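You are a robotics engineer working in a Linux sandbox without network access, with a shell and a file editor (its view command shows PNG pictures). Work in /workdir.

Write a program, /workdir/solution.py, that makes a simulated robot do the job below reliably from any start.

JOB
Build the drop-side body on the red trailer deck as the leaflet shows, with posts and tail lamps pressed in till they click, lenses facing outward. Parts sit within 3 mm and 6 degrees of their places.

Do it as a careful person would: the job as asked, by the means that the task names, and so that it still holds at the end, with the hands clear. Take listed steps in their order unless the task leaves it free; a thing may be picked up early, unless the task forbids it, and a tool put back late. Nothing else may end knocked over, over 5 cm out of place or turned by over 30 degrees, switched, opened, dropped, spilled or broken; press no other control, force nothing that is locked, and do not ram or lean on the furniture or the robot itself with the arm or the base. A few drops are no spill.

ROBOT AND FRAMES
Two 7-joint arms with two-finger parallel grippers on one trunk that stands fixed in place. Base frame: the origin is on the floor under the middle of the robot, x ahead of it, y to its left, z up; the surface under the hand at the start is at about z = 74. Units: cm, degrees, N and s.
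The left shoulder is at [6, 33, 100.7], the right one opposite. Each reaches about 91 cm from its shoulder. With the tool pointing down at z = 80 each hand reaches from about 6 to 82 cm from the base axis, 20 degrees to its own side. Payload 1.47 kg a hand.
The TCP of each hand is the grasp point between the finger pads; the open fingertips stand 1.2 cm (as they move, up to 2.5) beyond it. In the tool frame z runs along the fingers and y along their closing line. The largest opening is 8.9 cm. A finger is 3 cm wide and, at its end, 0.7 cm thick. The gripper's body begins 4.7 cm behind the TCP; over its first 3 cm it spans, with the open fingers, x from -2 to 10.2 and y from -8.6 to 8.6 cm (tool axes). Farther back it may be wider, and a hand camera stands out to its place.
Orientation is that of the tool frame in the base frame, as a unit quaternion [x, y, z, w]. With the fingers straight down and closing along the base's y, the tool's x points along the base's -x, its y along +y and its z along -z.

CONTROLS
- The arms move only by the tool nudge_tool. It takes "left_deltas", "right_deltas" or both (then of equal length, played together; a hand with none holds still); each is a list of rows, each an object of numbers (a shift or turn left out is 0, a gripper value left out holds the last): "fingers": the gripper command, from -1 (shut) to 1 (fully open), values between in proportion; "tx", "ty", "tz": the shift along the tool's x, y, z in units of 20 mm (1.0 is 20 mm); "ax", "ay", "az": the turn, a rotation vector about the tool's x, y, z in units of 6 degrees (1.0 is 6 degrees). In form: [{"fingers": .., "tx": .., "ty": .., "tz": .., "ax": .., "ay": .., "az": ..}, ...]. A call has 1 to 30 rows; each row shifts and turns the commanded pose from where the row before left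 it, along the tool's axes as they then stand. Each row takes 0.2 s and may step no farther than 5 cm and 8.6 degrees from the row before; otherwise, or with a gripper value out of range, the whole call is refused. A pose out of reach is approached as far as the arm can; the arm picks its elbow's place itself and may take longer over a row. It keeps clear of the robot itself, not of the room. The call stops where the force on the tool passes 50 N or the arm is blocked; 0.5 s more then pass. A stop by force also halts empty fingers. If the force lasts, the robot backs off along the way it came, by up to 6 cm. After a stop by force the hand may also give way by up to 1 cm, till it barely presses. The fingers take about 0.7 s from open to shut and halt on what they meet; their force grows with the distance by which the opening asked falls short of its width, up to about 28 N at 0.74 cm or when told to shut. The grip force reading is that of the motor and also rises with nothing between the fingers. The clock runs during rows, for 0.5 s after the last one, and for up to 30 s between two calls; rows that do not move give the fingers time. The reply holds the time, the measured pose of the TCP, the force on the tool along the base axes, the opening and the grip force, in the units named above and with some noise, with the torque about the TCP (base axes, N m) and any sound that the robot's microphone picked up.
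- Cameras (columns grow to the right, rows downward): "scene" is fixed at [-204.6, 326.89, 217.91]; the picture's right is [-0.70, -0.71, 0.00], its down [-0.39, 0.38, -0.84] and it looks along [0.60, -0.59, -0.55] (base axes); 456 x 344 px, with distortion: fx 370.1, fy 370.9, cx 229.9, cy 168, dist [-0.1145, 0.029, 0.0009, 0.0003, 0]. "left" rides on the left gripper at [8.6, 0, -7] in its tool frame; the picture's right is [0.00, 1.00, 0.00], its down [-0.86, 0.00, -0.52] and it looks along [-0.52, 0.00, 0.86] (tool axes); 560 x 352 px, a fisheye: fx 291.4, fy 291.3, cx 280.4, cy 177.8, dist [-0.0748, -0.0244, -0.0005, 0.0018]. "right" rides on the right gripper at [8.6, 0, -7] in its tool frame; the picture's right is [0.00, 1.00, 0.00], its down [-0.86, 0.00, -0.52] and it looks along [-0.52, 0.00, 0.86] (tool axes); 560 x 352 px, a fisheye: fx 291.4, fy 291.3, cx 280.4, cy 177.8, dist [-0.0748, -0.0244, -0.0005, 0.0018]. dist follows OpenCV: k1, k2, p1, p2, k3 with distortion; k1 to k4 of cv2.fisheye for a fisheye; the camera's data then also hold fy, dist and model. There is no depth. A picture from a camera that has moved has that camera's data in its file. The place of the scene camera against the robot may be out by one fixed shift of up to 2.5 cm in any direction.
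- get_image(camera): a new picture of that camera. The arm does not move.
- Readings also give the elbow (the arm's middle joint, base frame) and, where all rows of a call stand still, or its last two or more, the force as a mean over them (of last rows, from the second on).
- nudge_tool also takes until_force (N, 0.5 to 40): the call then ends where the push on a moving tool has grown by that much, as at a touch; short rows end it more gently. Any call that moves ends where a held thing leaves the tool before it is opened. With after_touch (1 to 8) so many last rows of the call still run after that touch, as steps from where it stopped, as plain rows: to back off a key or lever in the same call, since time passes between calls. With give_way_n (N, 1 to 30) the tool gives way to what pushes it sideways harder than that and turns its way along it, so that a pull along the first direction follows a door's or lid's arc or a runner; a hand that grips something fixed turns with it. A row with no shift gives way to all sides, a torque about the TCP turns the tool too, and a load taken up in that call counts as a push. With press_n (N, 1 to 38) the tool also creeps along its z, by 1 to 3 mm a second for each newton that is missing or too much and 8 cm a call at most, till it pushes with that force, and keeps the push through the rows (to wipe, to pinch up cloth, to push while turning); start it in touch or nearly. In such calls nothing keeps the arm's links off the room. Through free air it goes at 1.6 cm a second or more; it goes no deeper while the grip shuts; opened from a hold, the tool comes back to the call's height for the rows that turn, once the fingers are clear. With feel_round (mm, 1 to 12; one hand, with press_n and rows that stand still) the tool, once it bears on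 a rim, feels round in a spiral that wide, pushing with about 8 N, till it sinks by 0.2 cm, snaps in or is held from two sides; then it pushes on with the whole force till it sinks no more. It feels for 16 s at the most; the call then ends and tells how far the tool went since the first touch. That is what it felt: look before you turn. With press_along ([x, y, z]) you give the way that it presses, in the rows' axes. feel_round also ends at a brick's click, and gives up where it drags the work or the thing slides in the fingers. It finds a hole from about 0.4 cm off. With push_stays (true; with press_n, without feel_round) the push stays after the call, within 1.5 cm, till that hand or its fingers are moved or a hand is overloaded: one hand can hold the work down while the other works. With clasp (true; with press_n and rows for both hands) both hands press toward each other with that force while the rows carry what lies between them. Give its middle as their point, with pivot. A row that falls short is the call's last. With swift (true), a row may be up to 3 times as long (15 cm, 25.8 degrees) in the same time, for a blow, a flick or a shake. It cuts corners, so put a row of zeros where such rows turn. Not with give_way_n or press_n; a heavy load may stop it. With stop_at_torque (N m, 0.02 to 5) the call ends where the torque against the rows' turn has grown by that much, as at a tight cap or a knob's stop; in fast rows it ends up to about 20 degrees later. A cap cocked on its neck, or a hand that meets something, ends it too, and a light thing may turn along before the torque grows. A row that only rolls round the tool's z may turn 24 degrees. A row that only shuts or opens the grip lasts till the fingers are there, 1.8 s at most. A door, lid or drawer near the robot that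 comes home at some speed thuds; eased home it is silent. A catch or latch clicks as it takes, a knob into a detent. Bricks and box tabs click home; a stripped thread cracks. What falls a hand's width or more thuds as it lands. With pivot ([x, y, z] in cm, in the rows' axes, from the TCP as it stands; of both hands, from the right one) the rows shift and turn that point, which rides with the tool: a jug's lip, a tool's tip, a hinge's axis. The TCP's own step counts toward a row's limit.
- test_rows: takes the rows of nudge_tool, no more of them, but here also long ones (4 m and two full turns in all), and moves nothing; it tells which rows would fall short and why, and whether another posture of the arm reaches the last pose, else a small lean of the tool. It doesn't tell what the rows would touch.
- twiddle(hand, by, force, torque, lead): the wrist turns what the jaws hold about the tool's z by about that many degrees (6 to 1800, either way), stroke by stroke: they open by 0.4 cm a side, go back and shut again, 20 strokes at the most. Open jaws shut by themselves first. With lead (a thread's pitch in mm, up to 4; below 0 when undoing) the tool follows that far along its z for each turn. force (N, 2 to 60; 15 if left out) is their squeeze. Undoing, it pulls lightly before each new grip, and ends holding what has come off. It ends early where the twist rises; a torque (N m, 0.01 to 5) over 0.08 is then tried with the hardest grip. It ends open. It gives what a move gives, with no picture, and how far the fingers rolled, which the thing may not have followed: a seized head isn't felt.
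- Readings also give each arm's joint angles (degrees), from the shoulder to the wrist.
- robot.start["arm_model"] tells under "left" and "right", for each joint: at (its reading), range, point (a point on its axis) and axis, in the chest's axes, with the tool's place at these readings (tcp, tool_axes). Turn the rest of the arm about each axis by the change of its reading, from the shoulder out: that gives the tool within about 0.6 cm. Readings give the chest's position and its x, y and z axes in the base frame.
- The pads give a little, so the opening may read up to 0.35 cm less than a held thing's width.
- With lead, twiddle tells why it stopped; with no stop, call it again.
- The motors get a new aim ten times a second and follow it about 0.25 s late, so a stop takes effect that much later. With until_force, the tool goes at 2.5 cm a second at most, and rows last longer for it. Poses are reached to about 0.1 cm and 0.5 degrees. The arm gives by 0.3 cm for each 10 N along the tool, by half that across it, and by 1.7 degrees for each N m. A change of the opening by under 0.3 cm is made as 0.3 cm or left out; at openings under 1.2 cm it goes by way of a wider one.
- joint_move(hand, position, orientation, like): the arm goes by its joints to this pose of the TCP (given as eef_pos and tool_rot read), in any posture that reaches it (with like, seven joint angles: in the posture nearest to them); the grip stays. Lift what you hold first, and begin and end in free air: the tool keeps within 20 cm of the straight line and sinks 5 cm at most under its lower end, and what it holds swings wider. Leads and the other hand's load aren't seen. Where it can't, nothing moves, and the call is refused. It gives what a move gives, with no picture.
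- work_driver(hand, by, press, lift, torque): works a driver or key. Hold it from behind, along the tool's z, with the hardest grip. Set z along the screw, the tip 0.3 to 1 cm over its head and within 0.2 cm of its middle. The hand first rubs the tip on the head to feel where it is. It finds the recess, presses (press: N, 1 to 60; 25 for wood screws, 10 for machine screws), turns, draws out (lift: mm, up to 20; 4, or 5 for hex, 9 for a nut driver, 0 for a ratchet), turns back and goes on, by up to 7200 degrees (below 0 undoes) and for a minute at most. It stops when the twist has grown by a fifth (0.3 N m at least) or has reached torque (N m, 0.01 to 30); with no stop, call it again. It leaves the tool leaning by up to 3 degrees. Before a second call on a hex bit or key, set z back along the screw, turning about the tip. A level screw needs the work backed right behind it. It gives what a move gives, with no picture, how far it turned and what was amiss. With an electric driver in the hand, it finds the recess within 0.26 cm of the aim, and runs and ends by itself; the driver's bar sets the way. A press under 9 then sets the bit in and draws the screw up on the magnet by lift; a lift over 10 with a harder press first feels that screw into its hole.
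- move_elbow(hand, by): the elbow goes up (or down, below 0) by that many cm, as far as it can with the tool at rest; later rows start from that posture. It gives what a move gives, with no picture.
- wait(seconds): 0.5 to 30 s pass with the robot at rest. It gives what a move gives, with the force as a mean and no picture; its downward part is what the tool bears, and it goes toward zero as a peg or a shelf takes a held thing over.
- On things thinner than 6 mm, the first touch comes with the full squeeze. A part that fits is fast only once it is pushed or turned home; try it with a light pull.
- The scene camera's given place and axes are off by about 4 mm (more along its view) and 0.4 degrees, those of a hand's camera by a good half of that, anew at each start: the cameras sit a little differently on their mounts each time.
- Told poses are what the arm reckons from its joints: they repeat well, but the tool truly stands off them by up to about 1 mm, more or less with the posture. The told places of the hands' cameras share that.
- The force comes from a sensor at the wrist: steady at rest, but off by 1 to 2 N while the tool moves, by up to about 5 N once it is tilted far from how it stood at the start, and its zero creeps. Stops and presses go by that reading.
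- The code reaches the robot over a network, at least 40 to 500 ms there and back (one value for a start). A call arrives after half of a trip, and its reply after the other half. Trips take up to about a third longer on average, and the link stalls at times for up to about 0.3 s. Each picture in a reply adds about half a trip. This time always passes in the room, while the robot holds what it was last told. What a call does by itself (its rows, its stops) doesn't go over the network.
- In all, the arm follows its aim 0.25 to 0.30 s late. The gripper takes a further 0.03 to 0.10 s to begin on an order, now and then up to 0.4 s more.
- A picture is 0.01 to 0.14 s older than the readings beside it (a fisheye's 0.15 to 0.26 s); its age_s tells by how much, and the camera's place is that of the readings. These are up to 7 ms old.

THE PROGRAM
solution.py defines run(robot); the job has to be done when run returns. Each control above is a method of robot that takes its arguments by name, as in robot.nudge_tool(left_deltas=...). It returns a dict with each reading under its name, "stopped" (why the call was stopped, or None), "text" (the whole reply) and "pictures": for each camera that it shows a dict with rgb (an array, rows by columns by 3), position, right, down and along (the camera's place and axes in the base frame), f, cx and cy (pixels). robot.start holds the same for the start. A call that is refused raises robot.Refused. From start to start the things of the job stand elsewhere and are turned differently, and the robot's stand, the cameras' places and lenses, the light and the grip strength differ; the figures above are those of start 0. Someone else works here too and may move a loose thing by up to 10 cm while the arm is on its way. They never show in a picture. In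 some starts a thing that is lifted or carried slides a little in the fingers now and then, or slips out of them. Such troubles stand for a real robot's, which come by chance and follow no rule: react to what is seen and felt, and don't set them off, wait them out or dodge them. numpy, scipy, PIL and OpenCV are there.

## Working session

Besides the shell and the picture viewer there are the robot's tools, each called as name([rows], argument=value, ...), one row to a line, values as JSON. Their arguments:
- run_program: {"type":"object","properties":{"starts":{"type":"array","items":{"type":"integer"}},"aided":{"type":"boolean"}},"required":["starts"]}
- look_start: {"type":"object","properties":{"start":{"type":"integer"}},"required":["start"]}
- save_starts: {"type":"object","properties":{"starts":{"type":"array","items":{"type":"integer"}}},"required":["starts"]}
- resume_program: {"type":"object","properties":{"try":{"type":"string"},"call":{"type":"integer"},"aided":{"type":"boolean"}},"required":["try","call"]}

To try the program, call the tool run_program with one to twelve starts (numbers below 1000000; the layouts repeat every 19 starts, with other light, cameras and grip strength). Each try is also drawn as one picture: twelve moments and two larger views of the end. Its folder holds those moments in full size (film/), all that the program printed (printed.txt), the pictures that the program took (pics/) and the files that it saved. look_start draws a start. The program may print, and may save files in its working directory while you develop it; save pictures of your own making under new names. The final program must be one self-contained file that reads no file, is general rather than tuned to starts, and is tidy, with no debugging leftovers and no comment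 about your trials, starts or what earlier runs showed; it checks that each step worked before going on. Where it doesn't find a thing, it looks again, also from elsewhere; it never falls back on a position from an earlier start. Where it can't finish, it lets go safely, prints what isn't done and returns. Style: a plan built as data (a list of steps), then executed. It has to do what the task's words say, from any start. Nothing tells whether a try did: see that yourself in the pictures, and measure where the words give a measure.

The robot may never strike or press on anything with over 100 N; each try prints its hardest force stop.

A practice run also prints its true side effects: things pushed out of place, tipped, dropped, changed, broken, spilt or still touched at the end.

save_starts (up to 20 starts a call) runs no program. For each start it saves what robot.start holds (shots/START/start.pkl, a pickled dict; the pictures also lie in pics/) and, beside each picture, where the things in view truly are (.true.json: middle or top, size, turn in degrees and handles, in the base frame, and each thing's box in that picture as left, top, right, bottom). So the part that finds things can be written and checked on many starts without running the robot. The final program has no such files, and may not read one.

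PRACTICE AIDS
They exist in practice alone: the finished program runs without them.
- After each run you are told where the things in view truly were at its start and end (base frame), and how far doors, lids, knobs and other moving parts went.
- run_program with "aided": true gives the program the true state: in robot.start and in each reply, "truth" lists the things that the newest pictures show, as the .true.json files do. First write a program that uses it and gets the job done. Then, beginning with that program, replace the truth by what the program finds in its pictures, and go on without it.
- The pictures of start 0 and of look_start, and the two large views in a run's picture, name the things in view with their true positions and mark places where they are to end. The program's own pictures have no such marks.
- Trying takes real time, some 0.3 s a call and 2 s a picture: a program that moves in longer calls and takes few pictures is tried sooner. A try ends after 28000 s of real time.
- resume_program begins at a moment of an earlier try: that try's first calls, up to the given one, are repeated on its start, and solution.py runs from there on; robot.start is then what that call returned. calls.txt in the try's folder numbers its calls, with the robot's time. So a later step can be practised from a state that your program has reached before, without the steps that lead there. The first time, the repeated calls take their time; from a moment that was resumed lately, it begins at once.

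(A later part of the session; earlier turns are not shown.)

View /workdir/v/a.png

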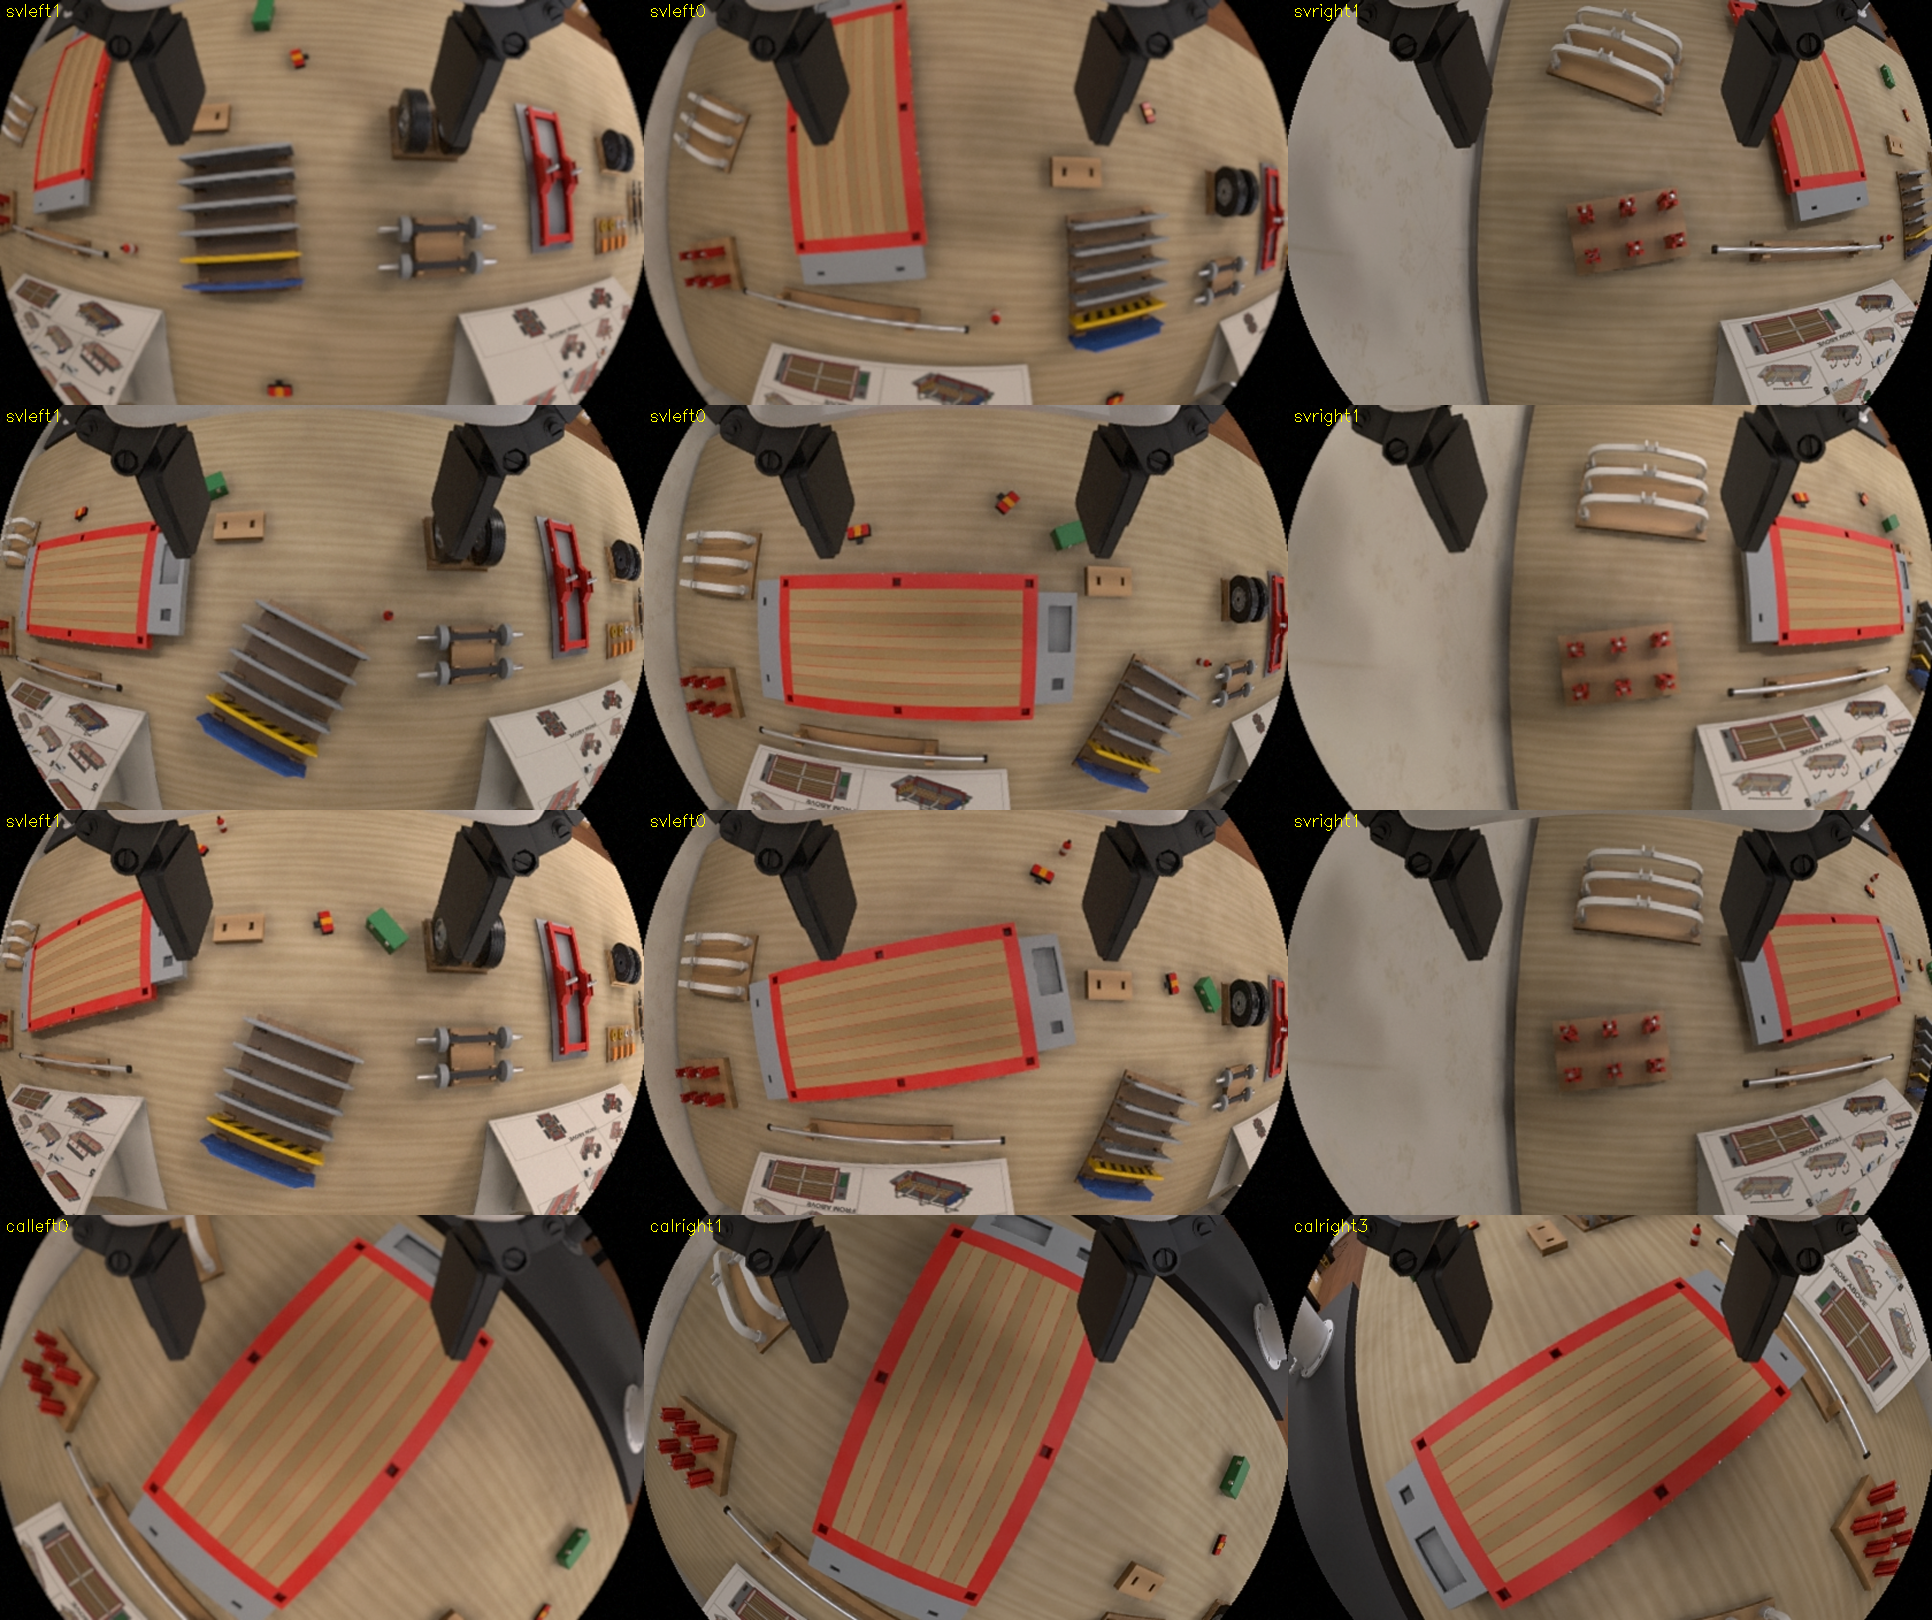

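```bash
cd /workdir && cat src/30_vision.py src/35_search.py src/37_calibration.py
```

```text
# ---------------------------------------------------------------- pictures

# For each colour: its log(R/G) and log(B/G), their spreads, and its least and greatest brightness
# against the table's.
PALETTE = {
    WOOD: (0.19, -0.29, 0.07, 0.10, 0.25, 3.0),
    BROWN: (0.36, -0.38, 0.10, 0.13, 0.15, 3.0),
    RED: (1.25, -0.08, 0.35, 0.17, 0.20, 3.0),
    AMBER: (0.50, -1.50, 0.17, 0.55, 0.55, 3.0),
    YELLOW: (0.22, -1.50, 0.11, 0.55, 0.45, 3.0),
    GREEN: (-0.75, -0.50, 0.30, 0.16, 0.20, 3.0),
    BLUE: (-0.50, 0.58, 0.22, 0.22, 0.20, 3.0),
    GREY: (-0.01, 0.00, 0.06, 0.07, 0.33, 3.0),
    WHITE: (0.02, -0.04, 0.05, 0.07, 0.65, 9.0),
    BLACK: (0.05, -0.05, 0.16, 0.16, 0.00, 0.40),
}
TABLE_TINT = np.array([1.21, 1.0, 0.75])


def camera_pose(picture):
    axes = np.array([picture["right"], picture["down"], picture["along"]]).T
    return pose(picture["position"], Rotation.from_matrix(axes).as_matrix())


def white_balance(rgb):
    """The gains that give the wooden table, which fills most of the picture, its usual tint."""
    sample = rgb[5:200, 100:460].reshape(-1, 3) + 1.0
    a, b = np.log(sample[:, 0] / sample[:, 1]), np.log(sample[:, 2] / sample[:, 1])
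    wood = (np.abs(a - 0.19) < 0.17) & (np.abs(b + 0.29) < 0.17) & (sample[:, 1] > 50)
    return TABLE_TINT / np.exp([np.median(a[wood]), 0, np.median(b[wood])]) if wood.sum() > 3000 else np.ones(3)


class View:
    """One picture of a hand camera, with the pose of the tool from which it was taken."""

    def __init__(self, hand, picture, tool, mount, balance, opening=8.9):
        self.hand, self.tool, self.mount, self.opening = hand, tool, mount, opening
        self.focal = np.array([picture["f"], picture["fy"]])
        self.centre = np.array([picture["cx"], picture["cy"]])
        self.dist = np.asarray(picture["dist"], float)
        self.image = (picture["rgb"] * balance).astype(np.float32)

    @property
    def camera(self):
        return self.tool @ self.mount

    @cached_property
    def fingers(self):
        return Solids.of(gripper_pieces(self.opening)[:7]).at(self.tool)

    @cached_property
    def clear(self):
        """A map of the pixels that the hand's own fingers do not hide."""
        height, width = self.image.shape[:2]
        pixels = np.stack(np.meshgrid(np.arange(2, width, 4), np.arange(2, height, 4)), axis=-1)
        free = self.fingers.cast(self.camera[:3, 3], self.rays(pixels).reshape(-1, 3))[0] > 1e3
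        return cv2.resize(free.reshape(pixels.shape[:2]).astype(np.float32), (width, height), interpolation=0)

    def _stretch(self, angle):
        return 1 + np.polyval(np.r_[self.dist[::-1], 0], angle * angle)

    def pixels(self, points):
        """Where points of the base frame lie in the picture, and whether they lie well inside it."""
        local = carry(inverse(self.camera), points)
        radius = np.hypot(local[..., 0], local[..., 1]) + 1e-9
        angle = np.arctan2(radius, local[..., 2])
        pixels = self.centre + self.focal * local[..., :2] * (angle * self._stretch(angle) / radius)[..., None]
        height, width = self.image.shape[:2]
        inside = (angle < 1.03) & (pixels > 4).all(axis=-1) & (pixels < (width - 5, height - 5)).all(axis=-1)
        return pixels, inside

    def rays(self, pixels):
        """The unit directions, in the base frame, in which these pixels look."""
        flat = (pixels - self.centre) / self.focal
        bent = np.linalg.norm(flat, axis=-1) + 1e-9
        angle = bent.copy()
        for _ in range(10):
            angle = bent / self._stretch(angle)
        local = np.concatenate([flat * (np.sin(angle) / bent)[..., None], np.cos(angle)[..., None]], axis=-1)
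        return local @ self.camera[:3, :3].T

    @cached_property
    def likeness(self):
        """For each colour, a map of how well each pixel agrees with it, from 0 to 1."""
        smooth = cv2.GaussianBlur(self.image, (0, 0), 0.9)
        logs = np.log(smooth + 6)
        a, b = logs[..., 0] - logs[..., 1], logs[..., 2] - logs[..., 1]
        value = smooth.max(axis=2)
        wood = (np.abs(a - 0.19) < 0.1) & (np.abs(b + 0.29) < 0.12) & (value > 45)
        level = float(np.median(value[wood])) if wood.sum() > 2000 else 120.0
        grain = (2.0 / (smooth.mean(axis=2) + 6)) ** 2
        maps = np.empty((ANY + 1,) + a.shape, np.float32)
        for colour, (a0, b0, sa, sb, darkest, brightest) in PALETTE.items():
            off = (a - a0) ** 2 / (sa * sa + grain) + (b - b0) ** 2 / (sb * sb + grain)
            lit = np.clip((value / level - darkest) / 0.1 + 1, 0, 1)
            lit *= np.clip((brightest - value / level) / 0.15 + 1, 0, 1)
            maps[colour] = lit / (1 + (off / 4) ** 2)
        maps[HOLE] = np.clip((0.75 - value / level) / 0.3, 0, 1)
        maps[STEEL] = np.maximum(maps[GREY], maps[WHITE])
        maps[ANY] = 0.6
        return maps

    def agreement(self, colours, pixels):
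        height, width = self.image.shape[:2]
        column = np.clip(np.rint(pixels[..., 0]).astype(int), 0, width - 1)
        row = np.clip(np.rint(pixels[..., 1]).astype(int), 0, height - 1)
        return self.likeness[colours, row, column]


@dataclass
class Edges:
    """The points of a model's edges that a view should show, with the colours on their two sides."""
    points: np.ndarray
    ways: np.ndarray
    before: np.ndarray
    after: np.ndarray
    weights: np.ndarray


def expected_edges(view, shape, T, others):
    """The edges of a shape at pose T that the view shows clear of other edges."""
    eye, focal = view.camera[:3, 3], view.focal[0]
    points, ways = carry(T, shape.edge_points), shape.edge_ways @ T[:3, :3].T
    on_axis = shape.edge_radii > 0
    outward = unit(np.cross(points - eye, ways))[on_axis] * shape.edge_radii[on_axis, None]
    points = np.vstack([points[~on_axis], points[on_axis] + outward, points[on_axis] - outward])
    ways = np.vstack([ways[~on_axis], ways[on_axis], ways[on_axis]])
    ranges = np.linalg.norm(points - eye, axis=1)
    rays = (points - eye) / ranges[:, None]
    across = np.cross(rays, ways)
    length = focal * shape.step * np.linalg.norm(across, axis=1) / ranges
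    stride = np.maximum(1, (3.0 / (length + 1e-6)).astype(int))
    keep = view.pixels(points)[1] & (np.arange(len(points)) // 4 % stride == 0) & (stride < 12)
    scene = Solids.join([shape.solids.at(T), others])
    keep[keep] = scene.cast(eye, rays[keep])[0] > ranges[keep] - 0.06
    points, ways, rays, across = points[keep], ways[keep], rays[keep], unit(across[keep])
    sides = [scene.cast(eye, unit(rays + offset / focal * across))[1:] for offset in (-2.6, -0.4, 0.4, 2.6)]
    (c0, n0), (c1, n1), (c2, n2), (c3, n3) = sides
    flat = ((n0 * n1).sum(axis=1) > 0.9) & ((n2 * n3).sum(axis=1) > 0.9)
    crease = (c1 == c2) & ((n1 * n2).sum(axis=1) < 0.5) & flat & ~np.isin(c1, (BLACK, HOLE, STEEL, ANY))
    alike = np.isin(c1, (BLACK, HOLE)) & np.isin(c2, (BLACK, HOLE))
    good = (c0 == c1) & (c2 == c3) & ((c1 != c2) | crease) & ~alike
    weights = np.minimum(length * stride, 5.0)[keep] / 5.0 * np.where(crease, 0.4, 1.0)
    back = inverse(T)
    return Edges(carry(back, points[good]), ways[good] @ T[:3, :3], c1[good], c2[good], weights[good])


def match_edges(view, edges, T, reach):
    """Looks across each expected edge for the real one, up to reach pixels off.

    Returns the rays to the edges found, and how much each is to be trusted (0 to 1).
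    """
    points, ways = carry(T, edges.points), edges.ways @ T[:3, :3].T
    pixels = view.pixels(points)[0]
    along = unit(view.pixels(points + 0.01 * ways)[0] - pixels)
    across = np.c_[-along[:, 1], along[:, 0]]
    steps = np.arange(-2 * int(reach) - 6, 2 * int(reach) + 7) / 2
    line = (pixels[:, None] + steps[None, :, None] * across[:, None]).astype(np.float32)
    profile = sum(cv2.remap(view.image, line + (offset * along[:, None]).astype(np.float32), None,
                            cv2.INTER_LINEAR, borderMode=cv2.BORDER_REPLICATE) for offset in (-1.5, 0, 1.5)) / 3
    jump = (profile[:, 8:-4] + profile[:, 9:-3] - profile[:, 4:-8] - profile[:, 3:-9]) / 2
    level = (profile[:, 8:-4] + profile[:, 4:-8]).mean(axis=2) / 2 + 25
    shade = jump.mean(axis=2, keepdims=True)
    strength = np.sqrt(shade[..., 0] ** 2 + ((jump - shade) ** 2).sum(axis=2)) / level
    fits = ((0.15 + view.agreement(edges.before[:, None], line[:, 1:-11]))
            * (0.15 + view.agreement(edges.after[:, None], line[:, 11:-1]))) / 1.3
    peak = np.zeros(strength.shape, bool)
    peak[:, 1:-1] = (strength[:, 1:-1] >= strength[:, :-2]) & (strength[:, 1:-1] > strength[:, 2:])
    worth = peak * fits * np.clip((strength - 0.05) / 0.2, 0, 1)
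    best = (worth * np.exp(-0.7 * (steps[6:-6] / reach) ** 2)).argmax(axis=1)
    rows = np.arange(len(best))
    window = profile[rows[:, None], best[:, None] + np.arange(1, 12)]
    low, high = window[:, :2].mean(axis=1), window[:, -2:].mean(axis=1)
    share = np.einsum("nkc,nc->nk", window[:, 1:-1] - low[:, None], high - low)
    share /= ((high - low) ** 2).sum(axis=1)[:, None] + 1e-6
    offset = steps[6:-6][best] + np.clip(0.5 * (0.5 - share).sum(axis=1), -1, 1)
    return view.rays(pixels + offset[:, None] * across), np.sqrt(worth[rows, best])


def edge_errors(view, edges, T, rays):
    """The misfit of each edge in pixels, and its gradient for a shift of the edge's point."""
    points = carry(T, edges.points)
    offsets = points - view.camera[:3, 3]
    slope = unit(np.cross(rays, edges.ways @ T[:3, :3].T)) * view.focal[0]
    slope /= np.linalg.norm(offsets, axis=1)[:, None]
    return (slope * offsets).sum(axis=1), slope, points


def twist_slopes(frame, slope, points):
    """The gradient of the misfits for a twist of the points in the given frame."""
    slope, arm = slope @ frame[:3, :3], carry(inverse(frame), points)
    return np.c_[slope, np.radians(np.cross(arm, slope))]


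@dataclass
class Fit:
    T: np.ndarray
    support: float      # the share of the expected edges that were found in place
    amount: float       # how much edge was expected
    spread: np.ndarray  # the uncertainty left in each of the six freedoms
    merit: float = 0.0

    def good(self, support=0.45, amount=6.0):
        return self.support >= support and self.amount >= amount


def fit_shape(shape, guess, freedom, sights, reaches=(6, 3, 2), pivot=None):
    """Refines the pose of a shape from its edges.

    sights lists (view, other solids).  freedom gives the spread of the guess along and about the
    axes of pivot, a frame that rides with the shape.
    """
    pivot = np.eye(4) if pivot is None else pivot
    freedom, state = np.maximum(np.asarray(freedom, float), 1e-4), np.zeros(6)
    T, normal, found, amount = guess, np.diag(freedom ** -2), 0.0, 0.0
    for reach in reaches:
        matched = []
        for view, others in sights:
            edges = expected_edges(view, shape, T, others)
            if len(edges.points):
                matched.append((view, edges) + match_edges(view, edges, T, reach))
        for scale in (0.5 * reach, 0.35 * reach, 0.25 * reach):
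            normal, pull, found, amount = np.diag(freedom ** -2), -state / freedom ** 2, 0.0, 0.0
            for view, edges, rays, trust in matched:
                error, slope, points = edge_errors(view, edges, T, rays)
                slopes = twist_slopes(T @ pivot, slope, points)
                weight = edges.weights * trust / (1 + (error / scale) ** 2) ** 2
                normal += slopes.T @ (slopes * weight[:, None])
                pull -= slopes.T @ (weight * error)
                found += float(edges.weights @ (np.minimum(1.5 * trust, 1) * (np.abs(error) < 1.2)))
                amount += float(edges.weights.sum())
            state = state + np.linalg.solve(normal, pull)
            T = guess @ pivot @ twist(state) @ inverse(pivot)
    return Fit(T, found / max(amount, 1e-6), amount, np.sqrt(np.diag(np.linalg.inv(normal))))


# ---------------------------------------------------------------- finding things

TABLE = Solids.of([block(WOOD, (15, 115), (-80, 130), (TABLE_Z - 4, TABLE_Z))])
WORK_AREA = np.array([(26.0, -66.0), (98.0, 60.0)])
CELL = 0.4


class ColourMap:
    """What a set of views shows on level planes: for each place, how well it agrees with a colour."""

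    def __init__(self, views, area=WORK_AREA):
        self.views, self.corner = views, area[0]
        self.grid = np.stack(np.meshgrid(*(np.arange(low, high, CELL) for low, high in area.T)), axis=-1)
        self.planes, self.layers = {}, {}

    def _plane(self, height):
        points = np.dstack([self.grid, np.full(self.grid.shape[:2], height)])
        for view in self.views:
            pixels, inside = view.pixels(points)
            pixels = pixels.astype(np.float32)
            weight = inside * cv2.remap(view.clear, pixels, None, cv2.INTER_NEAREST)
            yield view, pixels, (weight * 1600 / ((points - view.camera[:3, 3]) ** 2).sum(axis=2)).astype(np.float32)

    def layer(self, colour, height):
        height = round(height * 2) / 2
        if (colour, height) not in self.layers:
            if height not in self.planes:
                self.planes = {height: list(self._plane(height))}
            sights = self.planes[height]
            total = sum(w * cv2.remap(v.likeness[colour], pixels, None, cv2.INTER_LINEAR) for v, pixels, w in sights)
            self.layers[colour, height] = total / (sum(w for _, _, w in sights) + 0.05)
        return self.layers[colour, height]


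def stencils(shape, rest, colours):
    """For each telling colour, at two heights: where on that plane the shape shows the colour."""
    solids, faces = shape.solids.at(rest), carry(rest, shape.face_points)
    size = int(np.ceil((np.linalg.norm(faces[:, :2], axis=1).max() + 2.0) / CELL))
    grid = np.stack(np.meshgrid(*[np.arange(-size, size + 1) * CELL] * 2), axis=-1).reshape(-1, 2)
    eyes = [np.array([0, 0, 45.0])] + [carry(turn(z=a), (18, 0, 45)) for a in range(0, 360, 60)]
    for colour in colours:
        for height in {round(2 * h) / 2 for h in np.percentile(faces[shape.face_colours == colour, 2], (50, 85))}:
            points = np.c_[grid, np.full(len(grid), height)]
            seen = [solids.cast(eye + rest[:3, 3] * UP, unit(points - eye - rest[:3, 3] * UP))[1] for eye in eyes]
            share = np.mean(np.array(seen) == colour, axis=0).reshape(2 * size + 1, -1).astype(np.float32)
            if share.max() > 0.3:
                inner = share ** 2
                ring = cv2.dilate((share > 0.4 * share.max()).astype(np.float32), np.ones((7, 7))) * (1 - share) ** 3
                yield colour, height, inner / inner.sum() - 0.8 * ring / ring.sum()


def likely_poses(colour_map, shape, rest, colours, period, count):
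    """The most promising poses of a shape that lies as in rest, at any place and heading."""
    kernels = list(stencils(shape, rest, colours))
    layers = [colour_map.layer(colour, height) for colour, height, _ in kernels]
    size = len(kernels[0][2])
    step = min(20.0, np.degrees(1.0 / (CELL * size / 2 - 1.6)))
    found = []
    for yaw in np.linspace(0, period, max(1, int(np.ceil(period / step))), endpoint=False):
        warp = cv2.getRotationMatrix2D((size // 2, size // 2), -yaw, 1)
        score = sum(cv2.filter2D(layer, -1, cv2.warpAffine(kernel, warp, (size, size)), borderType=cv2.BORDER_CONSTANT)
                    for layer, (_, _, kernel) in zip(layers, kernels)) / len(kernels)
        rows, columns = np.nonzero((score >= cv2.dilate(score, np.ones((5, 5)))) & (score > 0.12))
        found += [(score[r, c], yaw, colour_map.grid[r, c]) for r, c in zip(rows, columns)]
    chosen = []
    for score, yaw, place in sorted(found, key=lambda entry: -entry[0])[:3000]:
        if all(np.linalg.norm(place - p) > 1.5 or abs((yaw - y + period / 2) % period - period / 2) > 2.5 * step
               for _, y, p in chosen):
            chosen.append((score, yaw, place))
        if len(chosen) == count:
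            break
    return [(score, shift(*place) @ turn(z=yaw) @ rest) for score, yaw, place in chosen]


def colour_agreement(shape, T, sights):
    """How well the faces of a shape show their colours, and how many cm2 of them are in sight."""
    total = area = 0.0
    for view, others in sights:
        points, eye = carry(T, shape.face_points), view.camera[:3, 3]
        pixels, inside = view.pixels(points)
        rays = unit(points - eye)
        facing = -(rays * (shape.face_normals @ T[:3, :3].T)).sum(axis=1)
        keep = inside & (facing > 0.1) & (shape.face_colours != ANY)
        keep &= np.arange(len(keep)) % (1 + keep.sum() // 400) == 0
        met = Solids.join([shape.solids.at(T), others]).cast(eye, rays[keep])[0]
        keep[keep] = met > np.linalg.norm(points[keep] - eye, axis=1) - 0.05
        weights = (facing * shape.face_areas)[keep]
        total += float(weights @ view.agreement(shape.face_colours[keep], pixels[keep]))
        area += float(weights.sum())
    return total / (area + 1e-6), area


def best_views(views, point, count):
    """The views that show this point largest."""
    def worth(view):
        pixel, inside = view.pixels(point)
        if not inside or not view.clear[int(pixel[1]), int(pixel[0])]:
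            return 0.0
        return (1.3 - np.linalg.norm((pixel - view.centre) / view.focal) ** 2) / np.linalg.norm(point - view.camera[:3, 3])
    return [view for view in sorted(views, key=worth, reverse=True)[:count] if worth(view) > 0]


def level_pivot(shape, T):
    """A frame in the middle of the shape whose axes are those of the base."""
    return pose((shape.low + shape.high) / 2, T[:3, :3].T)


def verify(shape, guess, freedom, views, others, reaches=(7, 4, 2)):
    """Fits the shape near a guess.  The fit's merit tells how well both edges and colours agree."""
    pivot = level_pivot(shape, guess)
    sights = [(view, Solids.join([others, view.fingers])) for view in best_views(views, (guess @ pivot)[:3, 3], 4)]
    fit = fit_shape(shape, guess, freedom, sights, reaches, pivot)
    fit.merit = fit.support * colour_agreement(shape, fit.T, sights)[0] * min(1.0, fit.amount / 8) if sights else 0.0
    return fit


def search(colour_map, shape, rests, colours, others, tries=6):
    """Fits of a shape, best first.  rests lists how it may lie, with the turn after which that repeats."""
    seeds = [seed for rest, period in rests for seed in likely_poses(colour_map, shape, rest, colours, period, tries)]
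    seeds.sort(key=lambda seed: -seed[0])
    fits = [verify(shape, T, (0.6, 0.6, 0.06, 0.3, 0.3, 8), colour_map.views, others)
            for score, T in seeds[:tries + 2 * len(rests) - 2] if score > 0.5 * seeds[0][0]]
    return sorted(fits, key=lambda fit: -fit.merit)


def calibrate(shape, T, views):
    """Finds the deck's pose and the true mounts of the cameras together, from many views of the deck.

    The views are corrected in place.  Returns the deck's pose and the mount of each hand.
    """
    mounts = {view.hand: view.mount for view in views}
    hands, tools, guess = list(mounts), [view.tool for view in views], T
    freedom = np.r_[1, 1, 0.03, 0.02, 0.02, 2, np.tile([0.2, 0.2, 0.4, 0.25, 0.25, 0.25], len(hands)),
                    np.full(6 * len(views), 0.05)]
    state = np.zeros((1 + len(hands) + len(views), 6))
    slots = [(1 + hands.index(view.hand), 1 + len(hands) + i) for i, view in enumerate(views)]
    for reach in (10, 6, 3, 2, 2):
        expected = [expected_edges(view, shape, T, Solids.join([TABLE, view.fingers])) for view in views]
        matched = [(view, slot, edges) + match_edges(view, edges, T, reach)
                   for view, slot, edges in zip(views, slots, expected) if len(edges.points)]
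        for scale in (0.5 * reach, 0.3 * reach):
            normal, pull = np.diag(freedom ** -2), -state.ravel() / freedom ** 2
            for view, (mount, tool), edges, rays, trust in matched:
                error, slope, points = edge_errors(view, edges, T, rays)
                slopes = np.zeros((len(error),) + state.shape)
                slopes[:, 0] = twist_slopes(T, slope, points)
                slopes[:, mount] = -twist_slopes(view.camera, slope, points)
                slopes[:, tool] = -twist_slopes(view.tool, slope, points)
                slopes, weight = slopes.reshape(len(error), -1), edges.weights * trust / (1 + (error / scale) ** 2) ** 2
                normal += slopes.T @ (slopes * weight[:, None])
                pull -= slopes.T @ (weight * error)
            state += np.linalg.solve(normal, pull).reshape(state.shape)
            T = guess @ twist(state[0])
            for view, told, (mount, tool) in zip(views, tools, slots):
                view.mount, view.tool = mounts[view.hand] @ twist(state[mount]), told @ twist(state[tool])
    return T, {view.hand: view.mount for view in views}
```

```bash
cd /workdir && cat src/40_arms.py; for f in lib t1 t3 t4 t6 t8 xb x3; do echo "#### $f"; cat dev/$f.py; done
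```

```text
# ---------------------------------------------------------------- the arms

class Kinematics:
    """The joints of one arm.  Every method works on many postures at once."""

    def __init__(self, start, hand):
        model = start["arm_model"][hand]
        chest = pose(start["chest position"], np.array(start["chest axes"]).T)
        self.rest, self.limits = np.array(model["at"]), np.array(model["range"])
        self.points, self.axes = carry(chest, model["point"]), unit(np.array(model["axis"]) @ chest[:3, :3].T)
        self.tool = chest @ pose(model["tcp"], Rotation.from_matrix(np.array(model["tool_axes"]).T).as_matrix())
        self.shoulder = self.points[0]

    def forward(self, joints):
        """The tool's poses, and the points and axes of the joints."""
        count = len(joints)
        R, t = np.tile(np.eye(3), (count, 1, 1)), np.zeros((count, 3))
        points, axes = np.empty((count, 7, 3)), np.empty((count, 7, 3))
        for i, angle in enumerate(np.radians(joints - self.rest).T):
            points[:, i], axes[:, i] = R @ self.points[i] + t, R @ self.axes[i]
            K = np.cross(np.eye(3), self.axes[i])
            R = R @ (np.eye(3) + np.sin(angle)[:, None, None] * K + (1 - np.cos(angle))[:, None, None] * (K @ K))
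            t = points[:, i] - R @ self.points[i]
        tools = np.tile(np.eye(4), (count, 1, 1))
        tools[:, :3, :3], tools[:, :3, 3] = R @ self.tool[:3, :3], R @ self.tool[:3, 3] + t
        return tools, points, axes

    def slack(self, tools):
        """How much farther the arm could stretch at these poses."""
        way = tools[..., :3, 2]
        wrist = tools[..., :3, 3] - 24.7 * way - self.shoulder
        along = (wrist * way).sum(axis=-1)
        across = np.sqrt(np.maximum((wrist * wrist).sum(axis=-1) - along ** 2, 0))
        return 64.8 - np.hypot(along, across - 7.6)

    def solve(self, tools):
        """Elbow-up postures for these poses, and the strain of each: infinite where there is none."""
        tools = np.asarray(tools).reshape(-1, 4, 4)
        joints, strain = np.zeros((len(tools), 7)), np.full(len(tools), np.inf)
        slack = self.slack(tools)
        some = slack > 0.5
        goal, free = tools[some], [0, 1, 3, 4, 5, 6]
        wrist = goal[:, :3, 3] - 24.7 * goal[:, :3, 2] - self.shoulder
        q = np.tile([0.0, 15, 0, 90, 0, 70, 0], (len(goal), 1))
        q[:, 0] = np.degrees(np.arctan2(wrist[:, 1], wrist[:, 0])) * self.axes[0, 2]
        now, _, axes = self.forward(q)
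        between_x = np.swapaxes(now[:, :3, :3], 1, 2) @ goal[:, :3, :3]
        roll = np.arctan2(between_x[:, 1, 0] - between_x[:, 0, 1], between_x[:, 0, 0] + between_x[:, 1, 1])
        q[:, 6] = np.degrees(roll) * np.sign(self.axes[6] @ self.tool[:3, 2])
        busy = np.ones(len(goal), bool)
        for _ in range(30):
            if not busy.any():
                break
            now, points, axes = self.forward(q[busy])
            twisted = Rotation.from_matrix(goal[busy, :3, :3] @ np.swapaxes(now[:, :3, :3], 1, 2)).as_rotvec()
            error = np.c_[goal[busy, :3, 3] - now[:, :3, 3], 30 * twisted]
            J = np.concatenate([np.cross(axes, now[:, None, :3, 3] - points), 30 * axes], axis=2)[:, free]
            step = np.degrees(np.linalg.solve(J @ np.swapaxes(J, 1, 2) + np.eye(6), J @ error[..., None])[..., 0])
            step *= np.minimum(1, 25 / (np.abs(step).max(axis=1, keepdims=True) + 1e-9))
            q[np.ix_(busy, free)] += step
            q[:, 3] = np.clip(q[:, 3], 24, 175)
            busy[busy] = np.linalg.norm(error, axis=1) > 0.05
        q[:, [0, 4, 6]] = (q[:, [0, 4, 6]] + 180) % 360 - 180
        margin = np.minimum(q - self.limits[:, 0], self.limits[:, 1] - q).min(axis=1)
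        cost = (np.maximum(0, 3 - slack[some]) * 6 + np.maximum(0, 30 - margin) * 0.6
                + np.maximum(0, 35 - q[:, 5]) * 0.6)
        joints[some], strain[some] = q, np.where(~busy & (margin > 8) & (q[:, 5] > 12), cost, np.inf)
        return joints, strain


class Arm:
    """One arm: its latest readings, the pose that it was last told, and its camera."""

    def __init__(self, robot, hand):
        self.robot, self.hand = robot, hand
        self.kinematics = Kinematics(robot.start, hand)
        self.read(robot.start)
        self.aim = self.tool
        picture = robot.start["pictures"][hand]
        self.told_mount = self.mount = inverse(self.tool) @ camera_pose(picture)
        self.balance = white_balance(picture["rgb"])

    def read(self, reply):
        rotation = Rotation.from_quat(reply[self.hand + "_tool_rot"]).as_matrix()
        self.tool = pose(reply[self.hand + "_eef_pos"], rotation)
        self.joints = np.array(reply[self.hand + "_joint angles"], float)
        self.opening = float(reply[self.hand + "_width"])
        self.force = np.array(reply[self.hand + "_wrist_force"], float)
        self.torque = np.array(reply[self.hand + "_wrist_torque"], float)
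        self.reply, self.stopped = reply, reply.get("stopped")

    def look(self):
        picture = self.robot.get_image(camera=self.hand)["pictures"][self.hand]
        tool = camera_pose(picture) @ inverse(self.told_mount)
        return View(self.hand, picture, tool, self.mount, self.balance, self.opening)

    def _play(self, rows, **options):
        self.read(self.robot.nudge_tool(**{self.hand + "_deltas": rows}, **options))

    def slide(self, *targets, pace=4.0, opening=None, still=0, **options):
        """Moves the tool in straight lines through the targets, at so many cm a row."""
        rows, passed = [], [self.aim]
        for target in targets:
            count = max(1, int(np.ceil(max(distance(self.aim, target) / pace, angle_between(self.aim, target) / 8))))
            way = [between(self.aim, target, i / count) for i in range(count + 1)]
            rows += [dict(zip(("tx", "ty", "tz", "ax", "ay", "az"),
                              map(float, six_of(inverse(a) @ b) / (2, 2, 2, 6, 6, 6)))) for a, b in zip(way, way[1:])]
            self.aim = target
            passed += way[1:]
        rows += [{"tz": 0.0} for _ in range(still)]
        if opening is not None:
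            rows[0]["fingers"] = float(np.clip(2 * opening / WIDE_OPEN - 1, -1, 1))
        for first in range(0, len(rows), 30):
            self._play(rows[first:first + 30], **options)
            if self.stopped and "row's line" in self.stopped and targets:
                line = [between(a, b, share) for a, b in zip(passed, passed[1:]) for share in np.linspace(0, 1, 21)]
                self.aim = min(line, key=lambda T: distance(T, self.tool))
            elif self.stopped or "press_n" in options or "give_way_n" in options:
                self.aim = self.tool
            if self.stopped:
                return False
        return True

    def set_fingers(self, opening):
        self._play([{"fingers": float(np.clip(2 * opening / WIDE_OPEN - 1, -1, 1))}])
        if self.stopped:
            self.aim = self.tool

    def swing(self, target):
        """Goes to a pose by the joints, into an elbow-up posture."""
        joints, strain = self.kinematics.solve(target)
        like = {"like": [float(q) for q in joints[0]]} if np.isfinite(strain[0]) else {}
        try:
            self.read(self.robot.joint_move(hand=self.hand, position=[float(x) for x in target[:3, 3]],
                                            orientation=[float(x) for x in Rotation.from_matrix(target[:3, :3]).as_quat()],
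                                            **like))
        except self.robot.Refused:
            return False
        arrived = not self.stopped and distance(self.tool, target) < 1.0
        self.aim = target if arrived else self.tool
        return arrived
#### lib
import glob,pickle,sys,time,json
sys.path.insert(0,'/workdir/dev')
import und
from und import load,save,grid
def _src(upto):
    return ''.join(open(f).read() for f in sorted(glob.glob('/workdir/src/*.py')) if int(f.split('/')[-1][:2])<=upto)
for _f in sorted(glob.glob('/workdir/src/*.py')): exec(compile(open(_f).read(),_f,'exec'))
np.set_printoptions(precision=3,suppress=True,linewidth=190)
def campose(pic): return pose(pic['position'],Rotation.from_matrix(np.array([pic['right'],pic['down'],pic['along']]).T).as_matrix())
def toolpose(st,h): return pose(st[h+'_eef_pos'],Rotation.from_quat(st[h+'_tool_rot']).as_matrix())
def told_mount(s,h):
    st=load(f'/workdir/shots/{s}/start.pkl'); return inverse(toolpose(st,h))@campose(st['pictures'][h])
def bal(s,h):
    im=load(f'/workdir/shots/{s}/start.pkl')['pictures'][h]['rgb'][5:200,100:460].reshape(-1,3).astype(float)+1
    a,b=np.log(im[:,0]/im[:,1]),np.log(im[:,2]/im[:,1]); k=(abs(a-.19)<.17)&(abs(b+.29)<.17)&(im[:,1]>50)
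    return TABLE_TINT/np.exp([np.median(a[k]),0,np.median(b[k])])
def oldview(run,n,h,s=3,mount=None):
    pic=load(f'/workdir/runs/{run}/snap_{n}.pkl')['pic']; M=told_mount(s,h)
    v=View(h,pic,campose(pic)@inverse(M),M if mount is None else mount,bal(s,h)); v.name=n; return v
def overlay(view,items,s=3,box=None,gain=1.3,reach=None):
    im=cv2.resize(np.clip(view.image*gain,0,255).astype(np.uint8),None,fx=s,fy=s,interpolation=cv2.INTER_CUBIC); allp=[]
    for shape,T,others in items:
        e=expected_edges(view,shape,T,others)
        if not len(e.points): continue
        px=view.pixels(carry(T,e.points))[0]; allp.append(px)
        rays,trust=match_edges(view,e,T,2); err=edge_errors(view,e,T,rays)[0]
        for p,t,r in zip(px,trust,err):
            c=(0,255,0) if t>.3 and abs(r)<1.2 else (255,0,255)
            x,y=np.rint((p+.5)*s-.5).astype(int); im[y:y+1+(s>3),x:x+1+(s>3)]=c
            if s<=3: im[y:y+2,x:x+2]=c
    if box is not None:
        if len(box)==2:
            c=np.vstack(allp); c=(c.min(0)+c.max(0))/2 if len(allp) else (280,176)
            x=int(np.clip(c[0]-box[0]/2,0,560-box[0])); y=int(np.clip(c[1]-box[1]/2,0,352-box[1])); box=(x,y,x+box[0],y+box[1])
        im=im[int(box[1]*s):int(box[1]*s)+int((box[3]-box[1])*s),int(box[0]*s):int(box[0]*s)+int((box[2]-box[0])*s)]
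    im=np.ascontiguousarray(im[::-1,::-1]); cv2.putText(im,str(getattr(view,'name','')),(5,16),0,0.55,(255,255,0),1); return im
def tile(ims,cols,out='/workdir/v/a.png'):
    h=max(i.shape[0] for i in ims); w=max(i.shape[1] for i in ims); M=np.zeros(((len(ims)+cols-1)//cols*h,cols*w,3),np.uint8)
    for k,i in enumerate(ims): M[k//cols*h:k//cols*h+i.shape[0],k%cols*w:k%cols*w+i.shape[1]]=i
    save(out,M)
def rect(view,F,ur,vr,ppc,gamma=1.0):
    a=np.arange(ur[0],ur[1],1/ppc); b=np.arange(vr[0],vr[1],1/ppc)
    P=F[:3,3]+a[None,:,None]*F[:3,0]+b[:,None,None]*F[:3,1]
    m=view.pixels(P)[0].astype(np.float32)
    im=cv2.remap(view.image,m,None,cv2.INTER_CUBIC); im=(255*np.clip(im/255,0,1)**gamma).astype(np.uint8)
    return grid(im,ur,vr,ppc)
#### t1
from lib import *
def deck_shape(L=17.05,W=9.1,px=15.17,py=7.2,fw=7.0,rw=8.5,hs=0.5,sx=20.0,sy=5.5):
    p=[block(RED,L,W,(-1.75,0)),block(WOOD,px,py,(0,0.012)),block(GREY,(-22.18,-L),fw,(-1.75,0)),block(GREY,(L,21.18),rw,(-1.75,0))]
    p+=[block(HOLE,hs,hs,(0,0.012),shift(x,y)) for x in(-16,0,16) for y in(-8,8)]
    p+=[block(HOLE,0.26,0.52,(0,0.012),shift(sx,y)) for y in(-sy,sy)]
    return Shape(p,0.2)
TABLE=Solids.of([block(WOOD,(20,110),(-70,130),(70,74))])
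FING=Solids.of([block(BLACK,1.6,(4.4,5.8),(-6,1.3)),block(BLACK,1.6,(-5.8,-4.4),(-6,1.3))])
def bundle(shape,T,views,free_view=(0.05,0.05,0.05,0.05,0.05,0.05),rounds=(10,6,3,2,2),verbose=True):
    hands=sorted({v.hand for v in views}); n=6+6*len(hands)+6*len(views)
    sig=np.r_[[1,1,1e-3,1e-3,1e-3,2],np.tile([.2,.2,.4,.25,.25,.25],len(hands)),np.tile(free_view,len(views))]
    x=np.zeros(n); T0=T; M0={v.hand:v.mount for v in views}; tools=[v.tool for v in views]
    for reach in rounds:
        m=[]
        for v in views:
            e=expected_edges(v,shape,T,Solids.join([TABLE,FING.at(v.tool)])); m.append((e,)+match_edges(v,e,T,reach))
        for sc in (.5*reach,.3*reach):
            N=np.diag(sig**-2.); g=-x/sig**2; res=[]
            for k,(v,(e,rays,tr)) in enumerate(zip(views,m)):
                err,sl,P=edge_errors(v,e,T,rays); J=np.zeros((len(err),n)); J[:,:6]=twist_slopes(T,sl,P)
                i=6+6*hands.index(v.hand); J[:,i:i+6]=-twist_slopes(v.camera,sl,P)
                i=6+6*len(hands)+6*k; J[:,i:i+6]=-twist_slopes(v.tool,sl,P)
                w=e.weights*tr/(1+(err/sc)**2)**2; N+=J.T@(J*w[:,None]); g-=J.T@(w*err); res.append((v,e,err,sl,tr))
            x+=np.linalg.solve(N,g); T=T0@twist(x[:6])
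            for k,v in enumerate(views):
                i=6+6*hands.index(v.hand); v.mount=M0[v.hand]@twist(x[i:i+6]); i=6+6*len(hands)+6*k; v.tool=tools[k]@twist(x[i:i+6])
    sd=np.sqrt(np.diag(np.linalg.inv(N)))
    if verbose:
        print('deck',T[:3,3],heading(T))
        for j,h in enumerate(hands): print(h,x[6+6*j:12+6*j],'sd',sd[6+6*j:12+6*j])
        for k,(v,e,err,sl,tr) in enumerate(res):
            ok=(tr>.3)&(abs(err)<1.2); print(v.name,x[6+6*len(hands)+6*k:][:6],len(err),'%.2f rms %.2f'%(ok.mean(),err[ok].std()))
    return T,res
def edge_table(res,T,minn=8):
    rows={}
    for v,e,err,sl,tr in res:
        sl=sl@T[:3,:3]
        for p,w,r,s,t in zip(e.points,e.ways,err,sl,tr):
            if t<.3 or abs(r)>2: continue
            a=int(np.argmax(abs(w))); k=(a,)+tuple(np.round(np.delete(p,a),2)); rows.setdefault(k,[]).append(np.r_[np.delete(s,a),r])
    for k in sorted(rows):
        A=np.array(rows[k])
        if len(A)<minn: continue
        d=-np.linalg.solve(A[:,:2].T@A[:,:2]+np.eye(2)*50,A[:,:2].T@A[:,2]); print('xyz'[k[0]],np.array(k[1:]),len(A),'->',np.array(k[1:])+d)
if __name__=='__main__':
    t=time.time(); S=deck_shape(); print(time.time()-t,len(S.edge_points),len(S.face_points))
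    V=[oldview('005_start3',n,'left') for n in('rear0','rear1','rear2','rear3','rear4','pan1','pan3')]+[oldview('005_start3',n,'right') for n in('front0','front1','front2','side0','top0','bow0')]
    T=shift(44.8,-4.8,78.6)@turn(z=88)@shift(.5)
    t=time.time(); T,res=bundle(S,T,V); print(time.time()-t); edge_table(res,T)
    pickle.dump(({v.hand:v.mount for v in V},T),open('/workdir/dev/cal3.pkl','wb'))
    tile([overlay(v,[(S,T,Solids.join([TABLE,FING.at(v.tool)]))],s=1.6) for v in (V[0],V[8],V[10],V[11])],2)
#### t3
from lib import *
M,TD=pickle.load(open('/workdir/dev/cal3.pkl','rb'))
def V(n,h,run='005_start3'): return oldview(run,n,h,mount=M[h])
if __name__=='__main__':
    ims=[]
    v=V('pan5','left')
    F=shift(68,28.0,0)@pose(rotation=np.array([[-1,0,0],[0,0,-1],[0,-1,0.]]).T)
    ims.append(rect(v,F,(-10,10),(-83,-73.5),46,0.7))
    v=V('pan2','left')
    F=shift(68,20.4,79.4)@pose(rotation=np.array([[-1,0,0],[0,1,0],[0,0,-1.]]).T)
    ims.append(rect(v,F,(-10,10),(-9,9),46,0.7))
    v=V('front1','right')
    ims.append(rect(v,TD,(-23,-14),(-9.5,9.5),46,0.8).transpose(1,0,2))
    v=V('pole0','right')
    F=shift(74.5,-10.6,0)@turn(z=-94)@pose(rotation=np.array([[1,0,0],[0,0,-1],[0,1,0.]]).T)
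    ims.append(rect(v,F,(0,20),(-81,-71),46,0.7))
    tile(ims,2)
#### t4
from t3 import *
import t1
def tt(n,s=3):
    out=[]
    for c in('left','right','scene'):
        for t in json.load(open(f'/workdir/shots/{s}/pics/000_{c}.true.json'))['things']:
            if t['name']==n and not any(np.allclose(t['centre'],o['centre']) for o in out): out.append(t)
    return out
def TT(t,z): return shift(t['centre'][0],t['centre'][1],z)@turn(z=t['yaw'])
def oth(v,extra=[]): return Solids.join([t1.TABLE,t1.FING.at(v.tool)]+extra)
def dims(shape,T,views,extra=[],free=(.3,.3,.02,.1,.1,2),minn=8):
    S=[(v,oth(v,extra)) for v in views]
    f=fit_shape(shape,T,free,S,(8,4,3,2)); print(six_of(f.T),'%.2f %.0f'%(f.support,f.amount),f.spread)
    res=[]
    for v,o in S:
        e=expected_edges(v,shape,f.T,o)
        if not len(e.points): continue
        r,tr=match_edges(v,e,f.T,3); err,sl,_=edge_errors(v,e,f.T,r); res.append((v,e,err,sl,tr))
    t1.edge_table(res,f.T,minn); return f.T,S
if __name__=='__main__':
    ims=[]
    bows=tt('roof bow'); B=bow_shape()
    vs=[V(n,'right') for n in('bow0','bow1','bow2','bow3','bow4')]
    Ts=[TT(b,75) for b in bows]; rack=Solids.of([block(BROWN,9.5,6.2,(-1,0))]).at(Ts[1])
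    for i in range(3):
        Ts[i],S=dims(B,Ts[i],vs,[rack]+[B.solids.at(T) for j,T in enumerate(Ts) if j!=i],minn=1000)
    for v in vs[:4]: ims.append(overlay(v,[(B,Ts[i],oth(v,[rack]+[B.solids.at(T) for j,T in enumerate(Ts) if j!=i])) for i in range(3)],s=2.4,box=(400,280)))
    tile(ims,2)
#### t6
from t4 import *
def ldv(f):
    v=View.__new__(View); v.__dict__.update(load(f)); v.image=v.image.astype(np.float32); return v
def show(v,box=None,s=2,g=.75):
    im=(255*np.clip(v.image/255,0,1)**g).astype(np.uint8)
    if box: im=im[box[1]:box[3],box[0]:box[2]]
    im=np.ascontiguousarray(cv2.resize(im,None,fx=s,fy=s,interpolation=cv2.INTER_CUBIC)[::-1,::-1]); cv2.putText(im,str(v.name),(5,16),0,0.55,(255,255,0),1); return im
if __name__=='__main__':
    N=['009_start3/v_above0','009_start3/v_done0','010_start3/v_abovepan0','010_start3/v_donepan0','010_start3/v_abovebow0','010_start3/v_donebow0']
    tile([show(ldv(f'/workdir/runs/{n}.pkl'),(140,0,420,352),2.2) for n in N],3)
#### t8
from t6 import *
def views_of(s):
    d=glob.glob(f'/workdir/runs/01[12]_start{s}')[0]
    return [ldv(f) for f in sorted(glob.glob(d+'/v_*.pkl'))]
if __name__=='__main__':
    ims=[]
    for s in (8,4,11):
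        vs={v.name:v for v in views_of(s)}
        ims+=[show(vs[n],None,1.15,.85) for n in('svleft1','svleft0','svright1')]
    vs={v.name:v for v in views_of(8)}
    ims+=[show(vs[n],None,1.15,.85) for n in('calleft0','calright1','calright3')]
    tile(ims,3)
#### xb

import pickle, time
np.set_printoptions(precision=2,suppress=True,linewidth=190)
LOG=open('log.txt','w',buffering=1)
def log(*a): print(*a,file=LOG)
TABLE=Solids.of([block(WOOD,(20,110),(-70,130),(70,74))])
def fing(v): return Solids.of(gripper_pieces(v.opening)[:7]).at(v.tool)
def oth(v,extra=[]): return Solids.join([TABLE,fing(v)]+extra)
def snap(a,name):
    v=a.look(); v.name=name; im=v.image; v.image=im.astype(np.float16)
    pickle.dump(v.__dict__,open(f'v_{name}.pkl','wb')); v.image=im; return v
def state(a,tag,goal=None):
    r=a.reply; e=a.tool[:3,3]-(a.aim if goal is None else goal)[:3,3]; ea=vector_of(a.tool[:3,:3]@(a.aim if goal is None else goal)[:3,:3].T)
    log(tag,a.hand[0],'t%.1f'%r['clock'],a.tool[:3,3],'err',e,ea,'F',a.force,'Tq',a.torque,'w%.2f'%a.opening,'g%.0f'%r[a.hand+'_grip_force'],(a.stopped or '')[11:].replace('the force on the tool changed by as much as was asked; the commanded pose now lies on the row\'s line, as far along as the tool got','UF').replace('the commanded pose','cp'),{k:v for k,v in r.items() if not k.startswith(('left','right','chest','clock','stopped','text','pictures','truth'))} or '')
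def setup(robot):
    now=robot.start; st=pickle.load(open('/workdir/shots/3/start.pkl','rb'))
    class Rb:
        start=st
        def __getattr__(s,k): return getattr(robot,k)
    A={h:Arm(Rb(),h) for h in HANDS}
    for a in A.values(): a.read(now); a.aim=a.tool
    M,TD=pickle.load(open('/workdir/dev/cal3.pkl','rb'))
    for h in HANDS: A[h].mount=M[h]
    return A,TD
def fit(tag,shape,T,free,views,extra=[],reaches=(6,3,2),pivot=None):
    f=fit_shape(shape,T,free,[(v,oth(v,extra)) for v in views],reaches,pivot)
    log('fit',tag,six_of(inverse(T@(np.eye(4) if pivot is None else pivot))@f.T@(np.eye(4) if pivot is None else pivot)),'%.2f %.0f'%(f.support,f.amount),f.spread); return f.T
def tooldown(yaw,tilt=0): return turn(z=yaw)@turn(y=tilt)@DOWN
#### x3

def gaze(arm, point, span, bearing, lean):
    R=turn(z=bearing)@turn(y=lean)@DOWN; cam=R@arm.mount
    return moved(R,np.asarray(point)-span*cam[:3,2]-cam[:3,3])
PARK={'left':shift(32,42,108)@turn(z=180)@DOWN,'right':shift(32,-42,108)@turn(z=180)@DOWN}
def run(robot):
    A={h:Arm(robot,h) for h in HANDS}; D=deck_shape(); views=[]; t0=time.time()
    for h,a in A.items():
        v=View(h,robot.start['pictures'][h],a.tool,a.mount,a.balance); v.name='start'+h; views.append(v)
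        d=dict(v.__dict__); d['image']=v.image.astype(np.float16); pickle.dump(d,open(f'v_start{h}.pkl','wb'))
    for h,sg in (('right',-1),('left',1)):
        a=A[h]
        for i,(x,y,b,l) in enumerate(((58,8,180,31),(66,40,180,22))):
            g=gaze(a,(x,sg*y,74),44,b,l); log(h,a.swing(g),a.joints); views.append(snap(a,f'sv{h}{i}'))
        log(a.swing(PARK[h]),a.joints)
    fits=search(ColourMap(views),D,[(shift(0,0,78.6),360)],(RED,GREY),TABLE); TD=fits[0].T; log([round(f.merit,2) for f in fits])
    cal=[]
    for h,sg in (('right',-1),('left',1)):
        a=A[h]; toward=a.kinematics.shoulder-TD[:3,3]; az=np.degrees(np.arctan2(toward[1],toward[0]))
        for i,(b,l) in enumerate(((az+90,25),(az,31),(az-90,25),(az-150,10))):
            for pull in range(0,40,3):
                g=gaze(a,TD[:3,3]+pull*unit(toward*(1,1,0)),29,b,l)
                if a.kinematics.solve(g)[1][0]<15 and g[0,3]<72: break
            log(h,pull,g[:3,3],a.swing(g),a.joints); cal.append(snap(a,f'cal{h}{i}'))
        log(a.swing(PARK[h]))
    T,M=calibrate(D,TD,cal); log(six_of(T),[six_of(inverse(A[h].told_mount)@M[h]) for h in HANDS])
    print('time %.0f'%(time.time()-t0))
```

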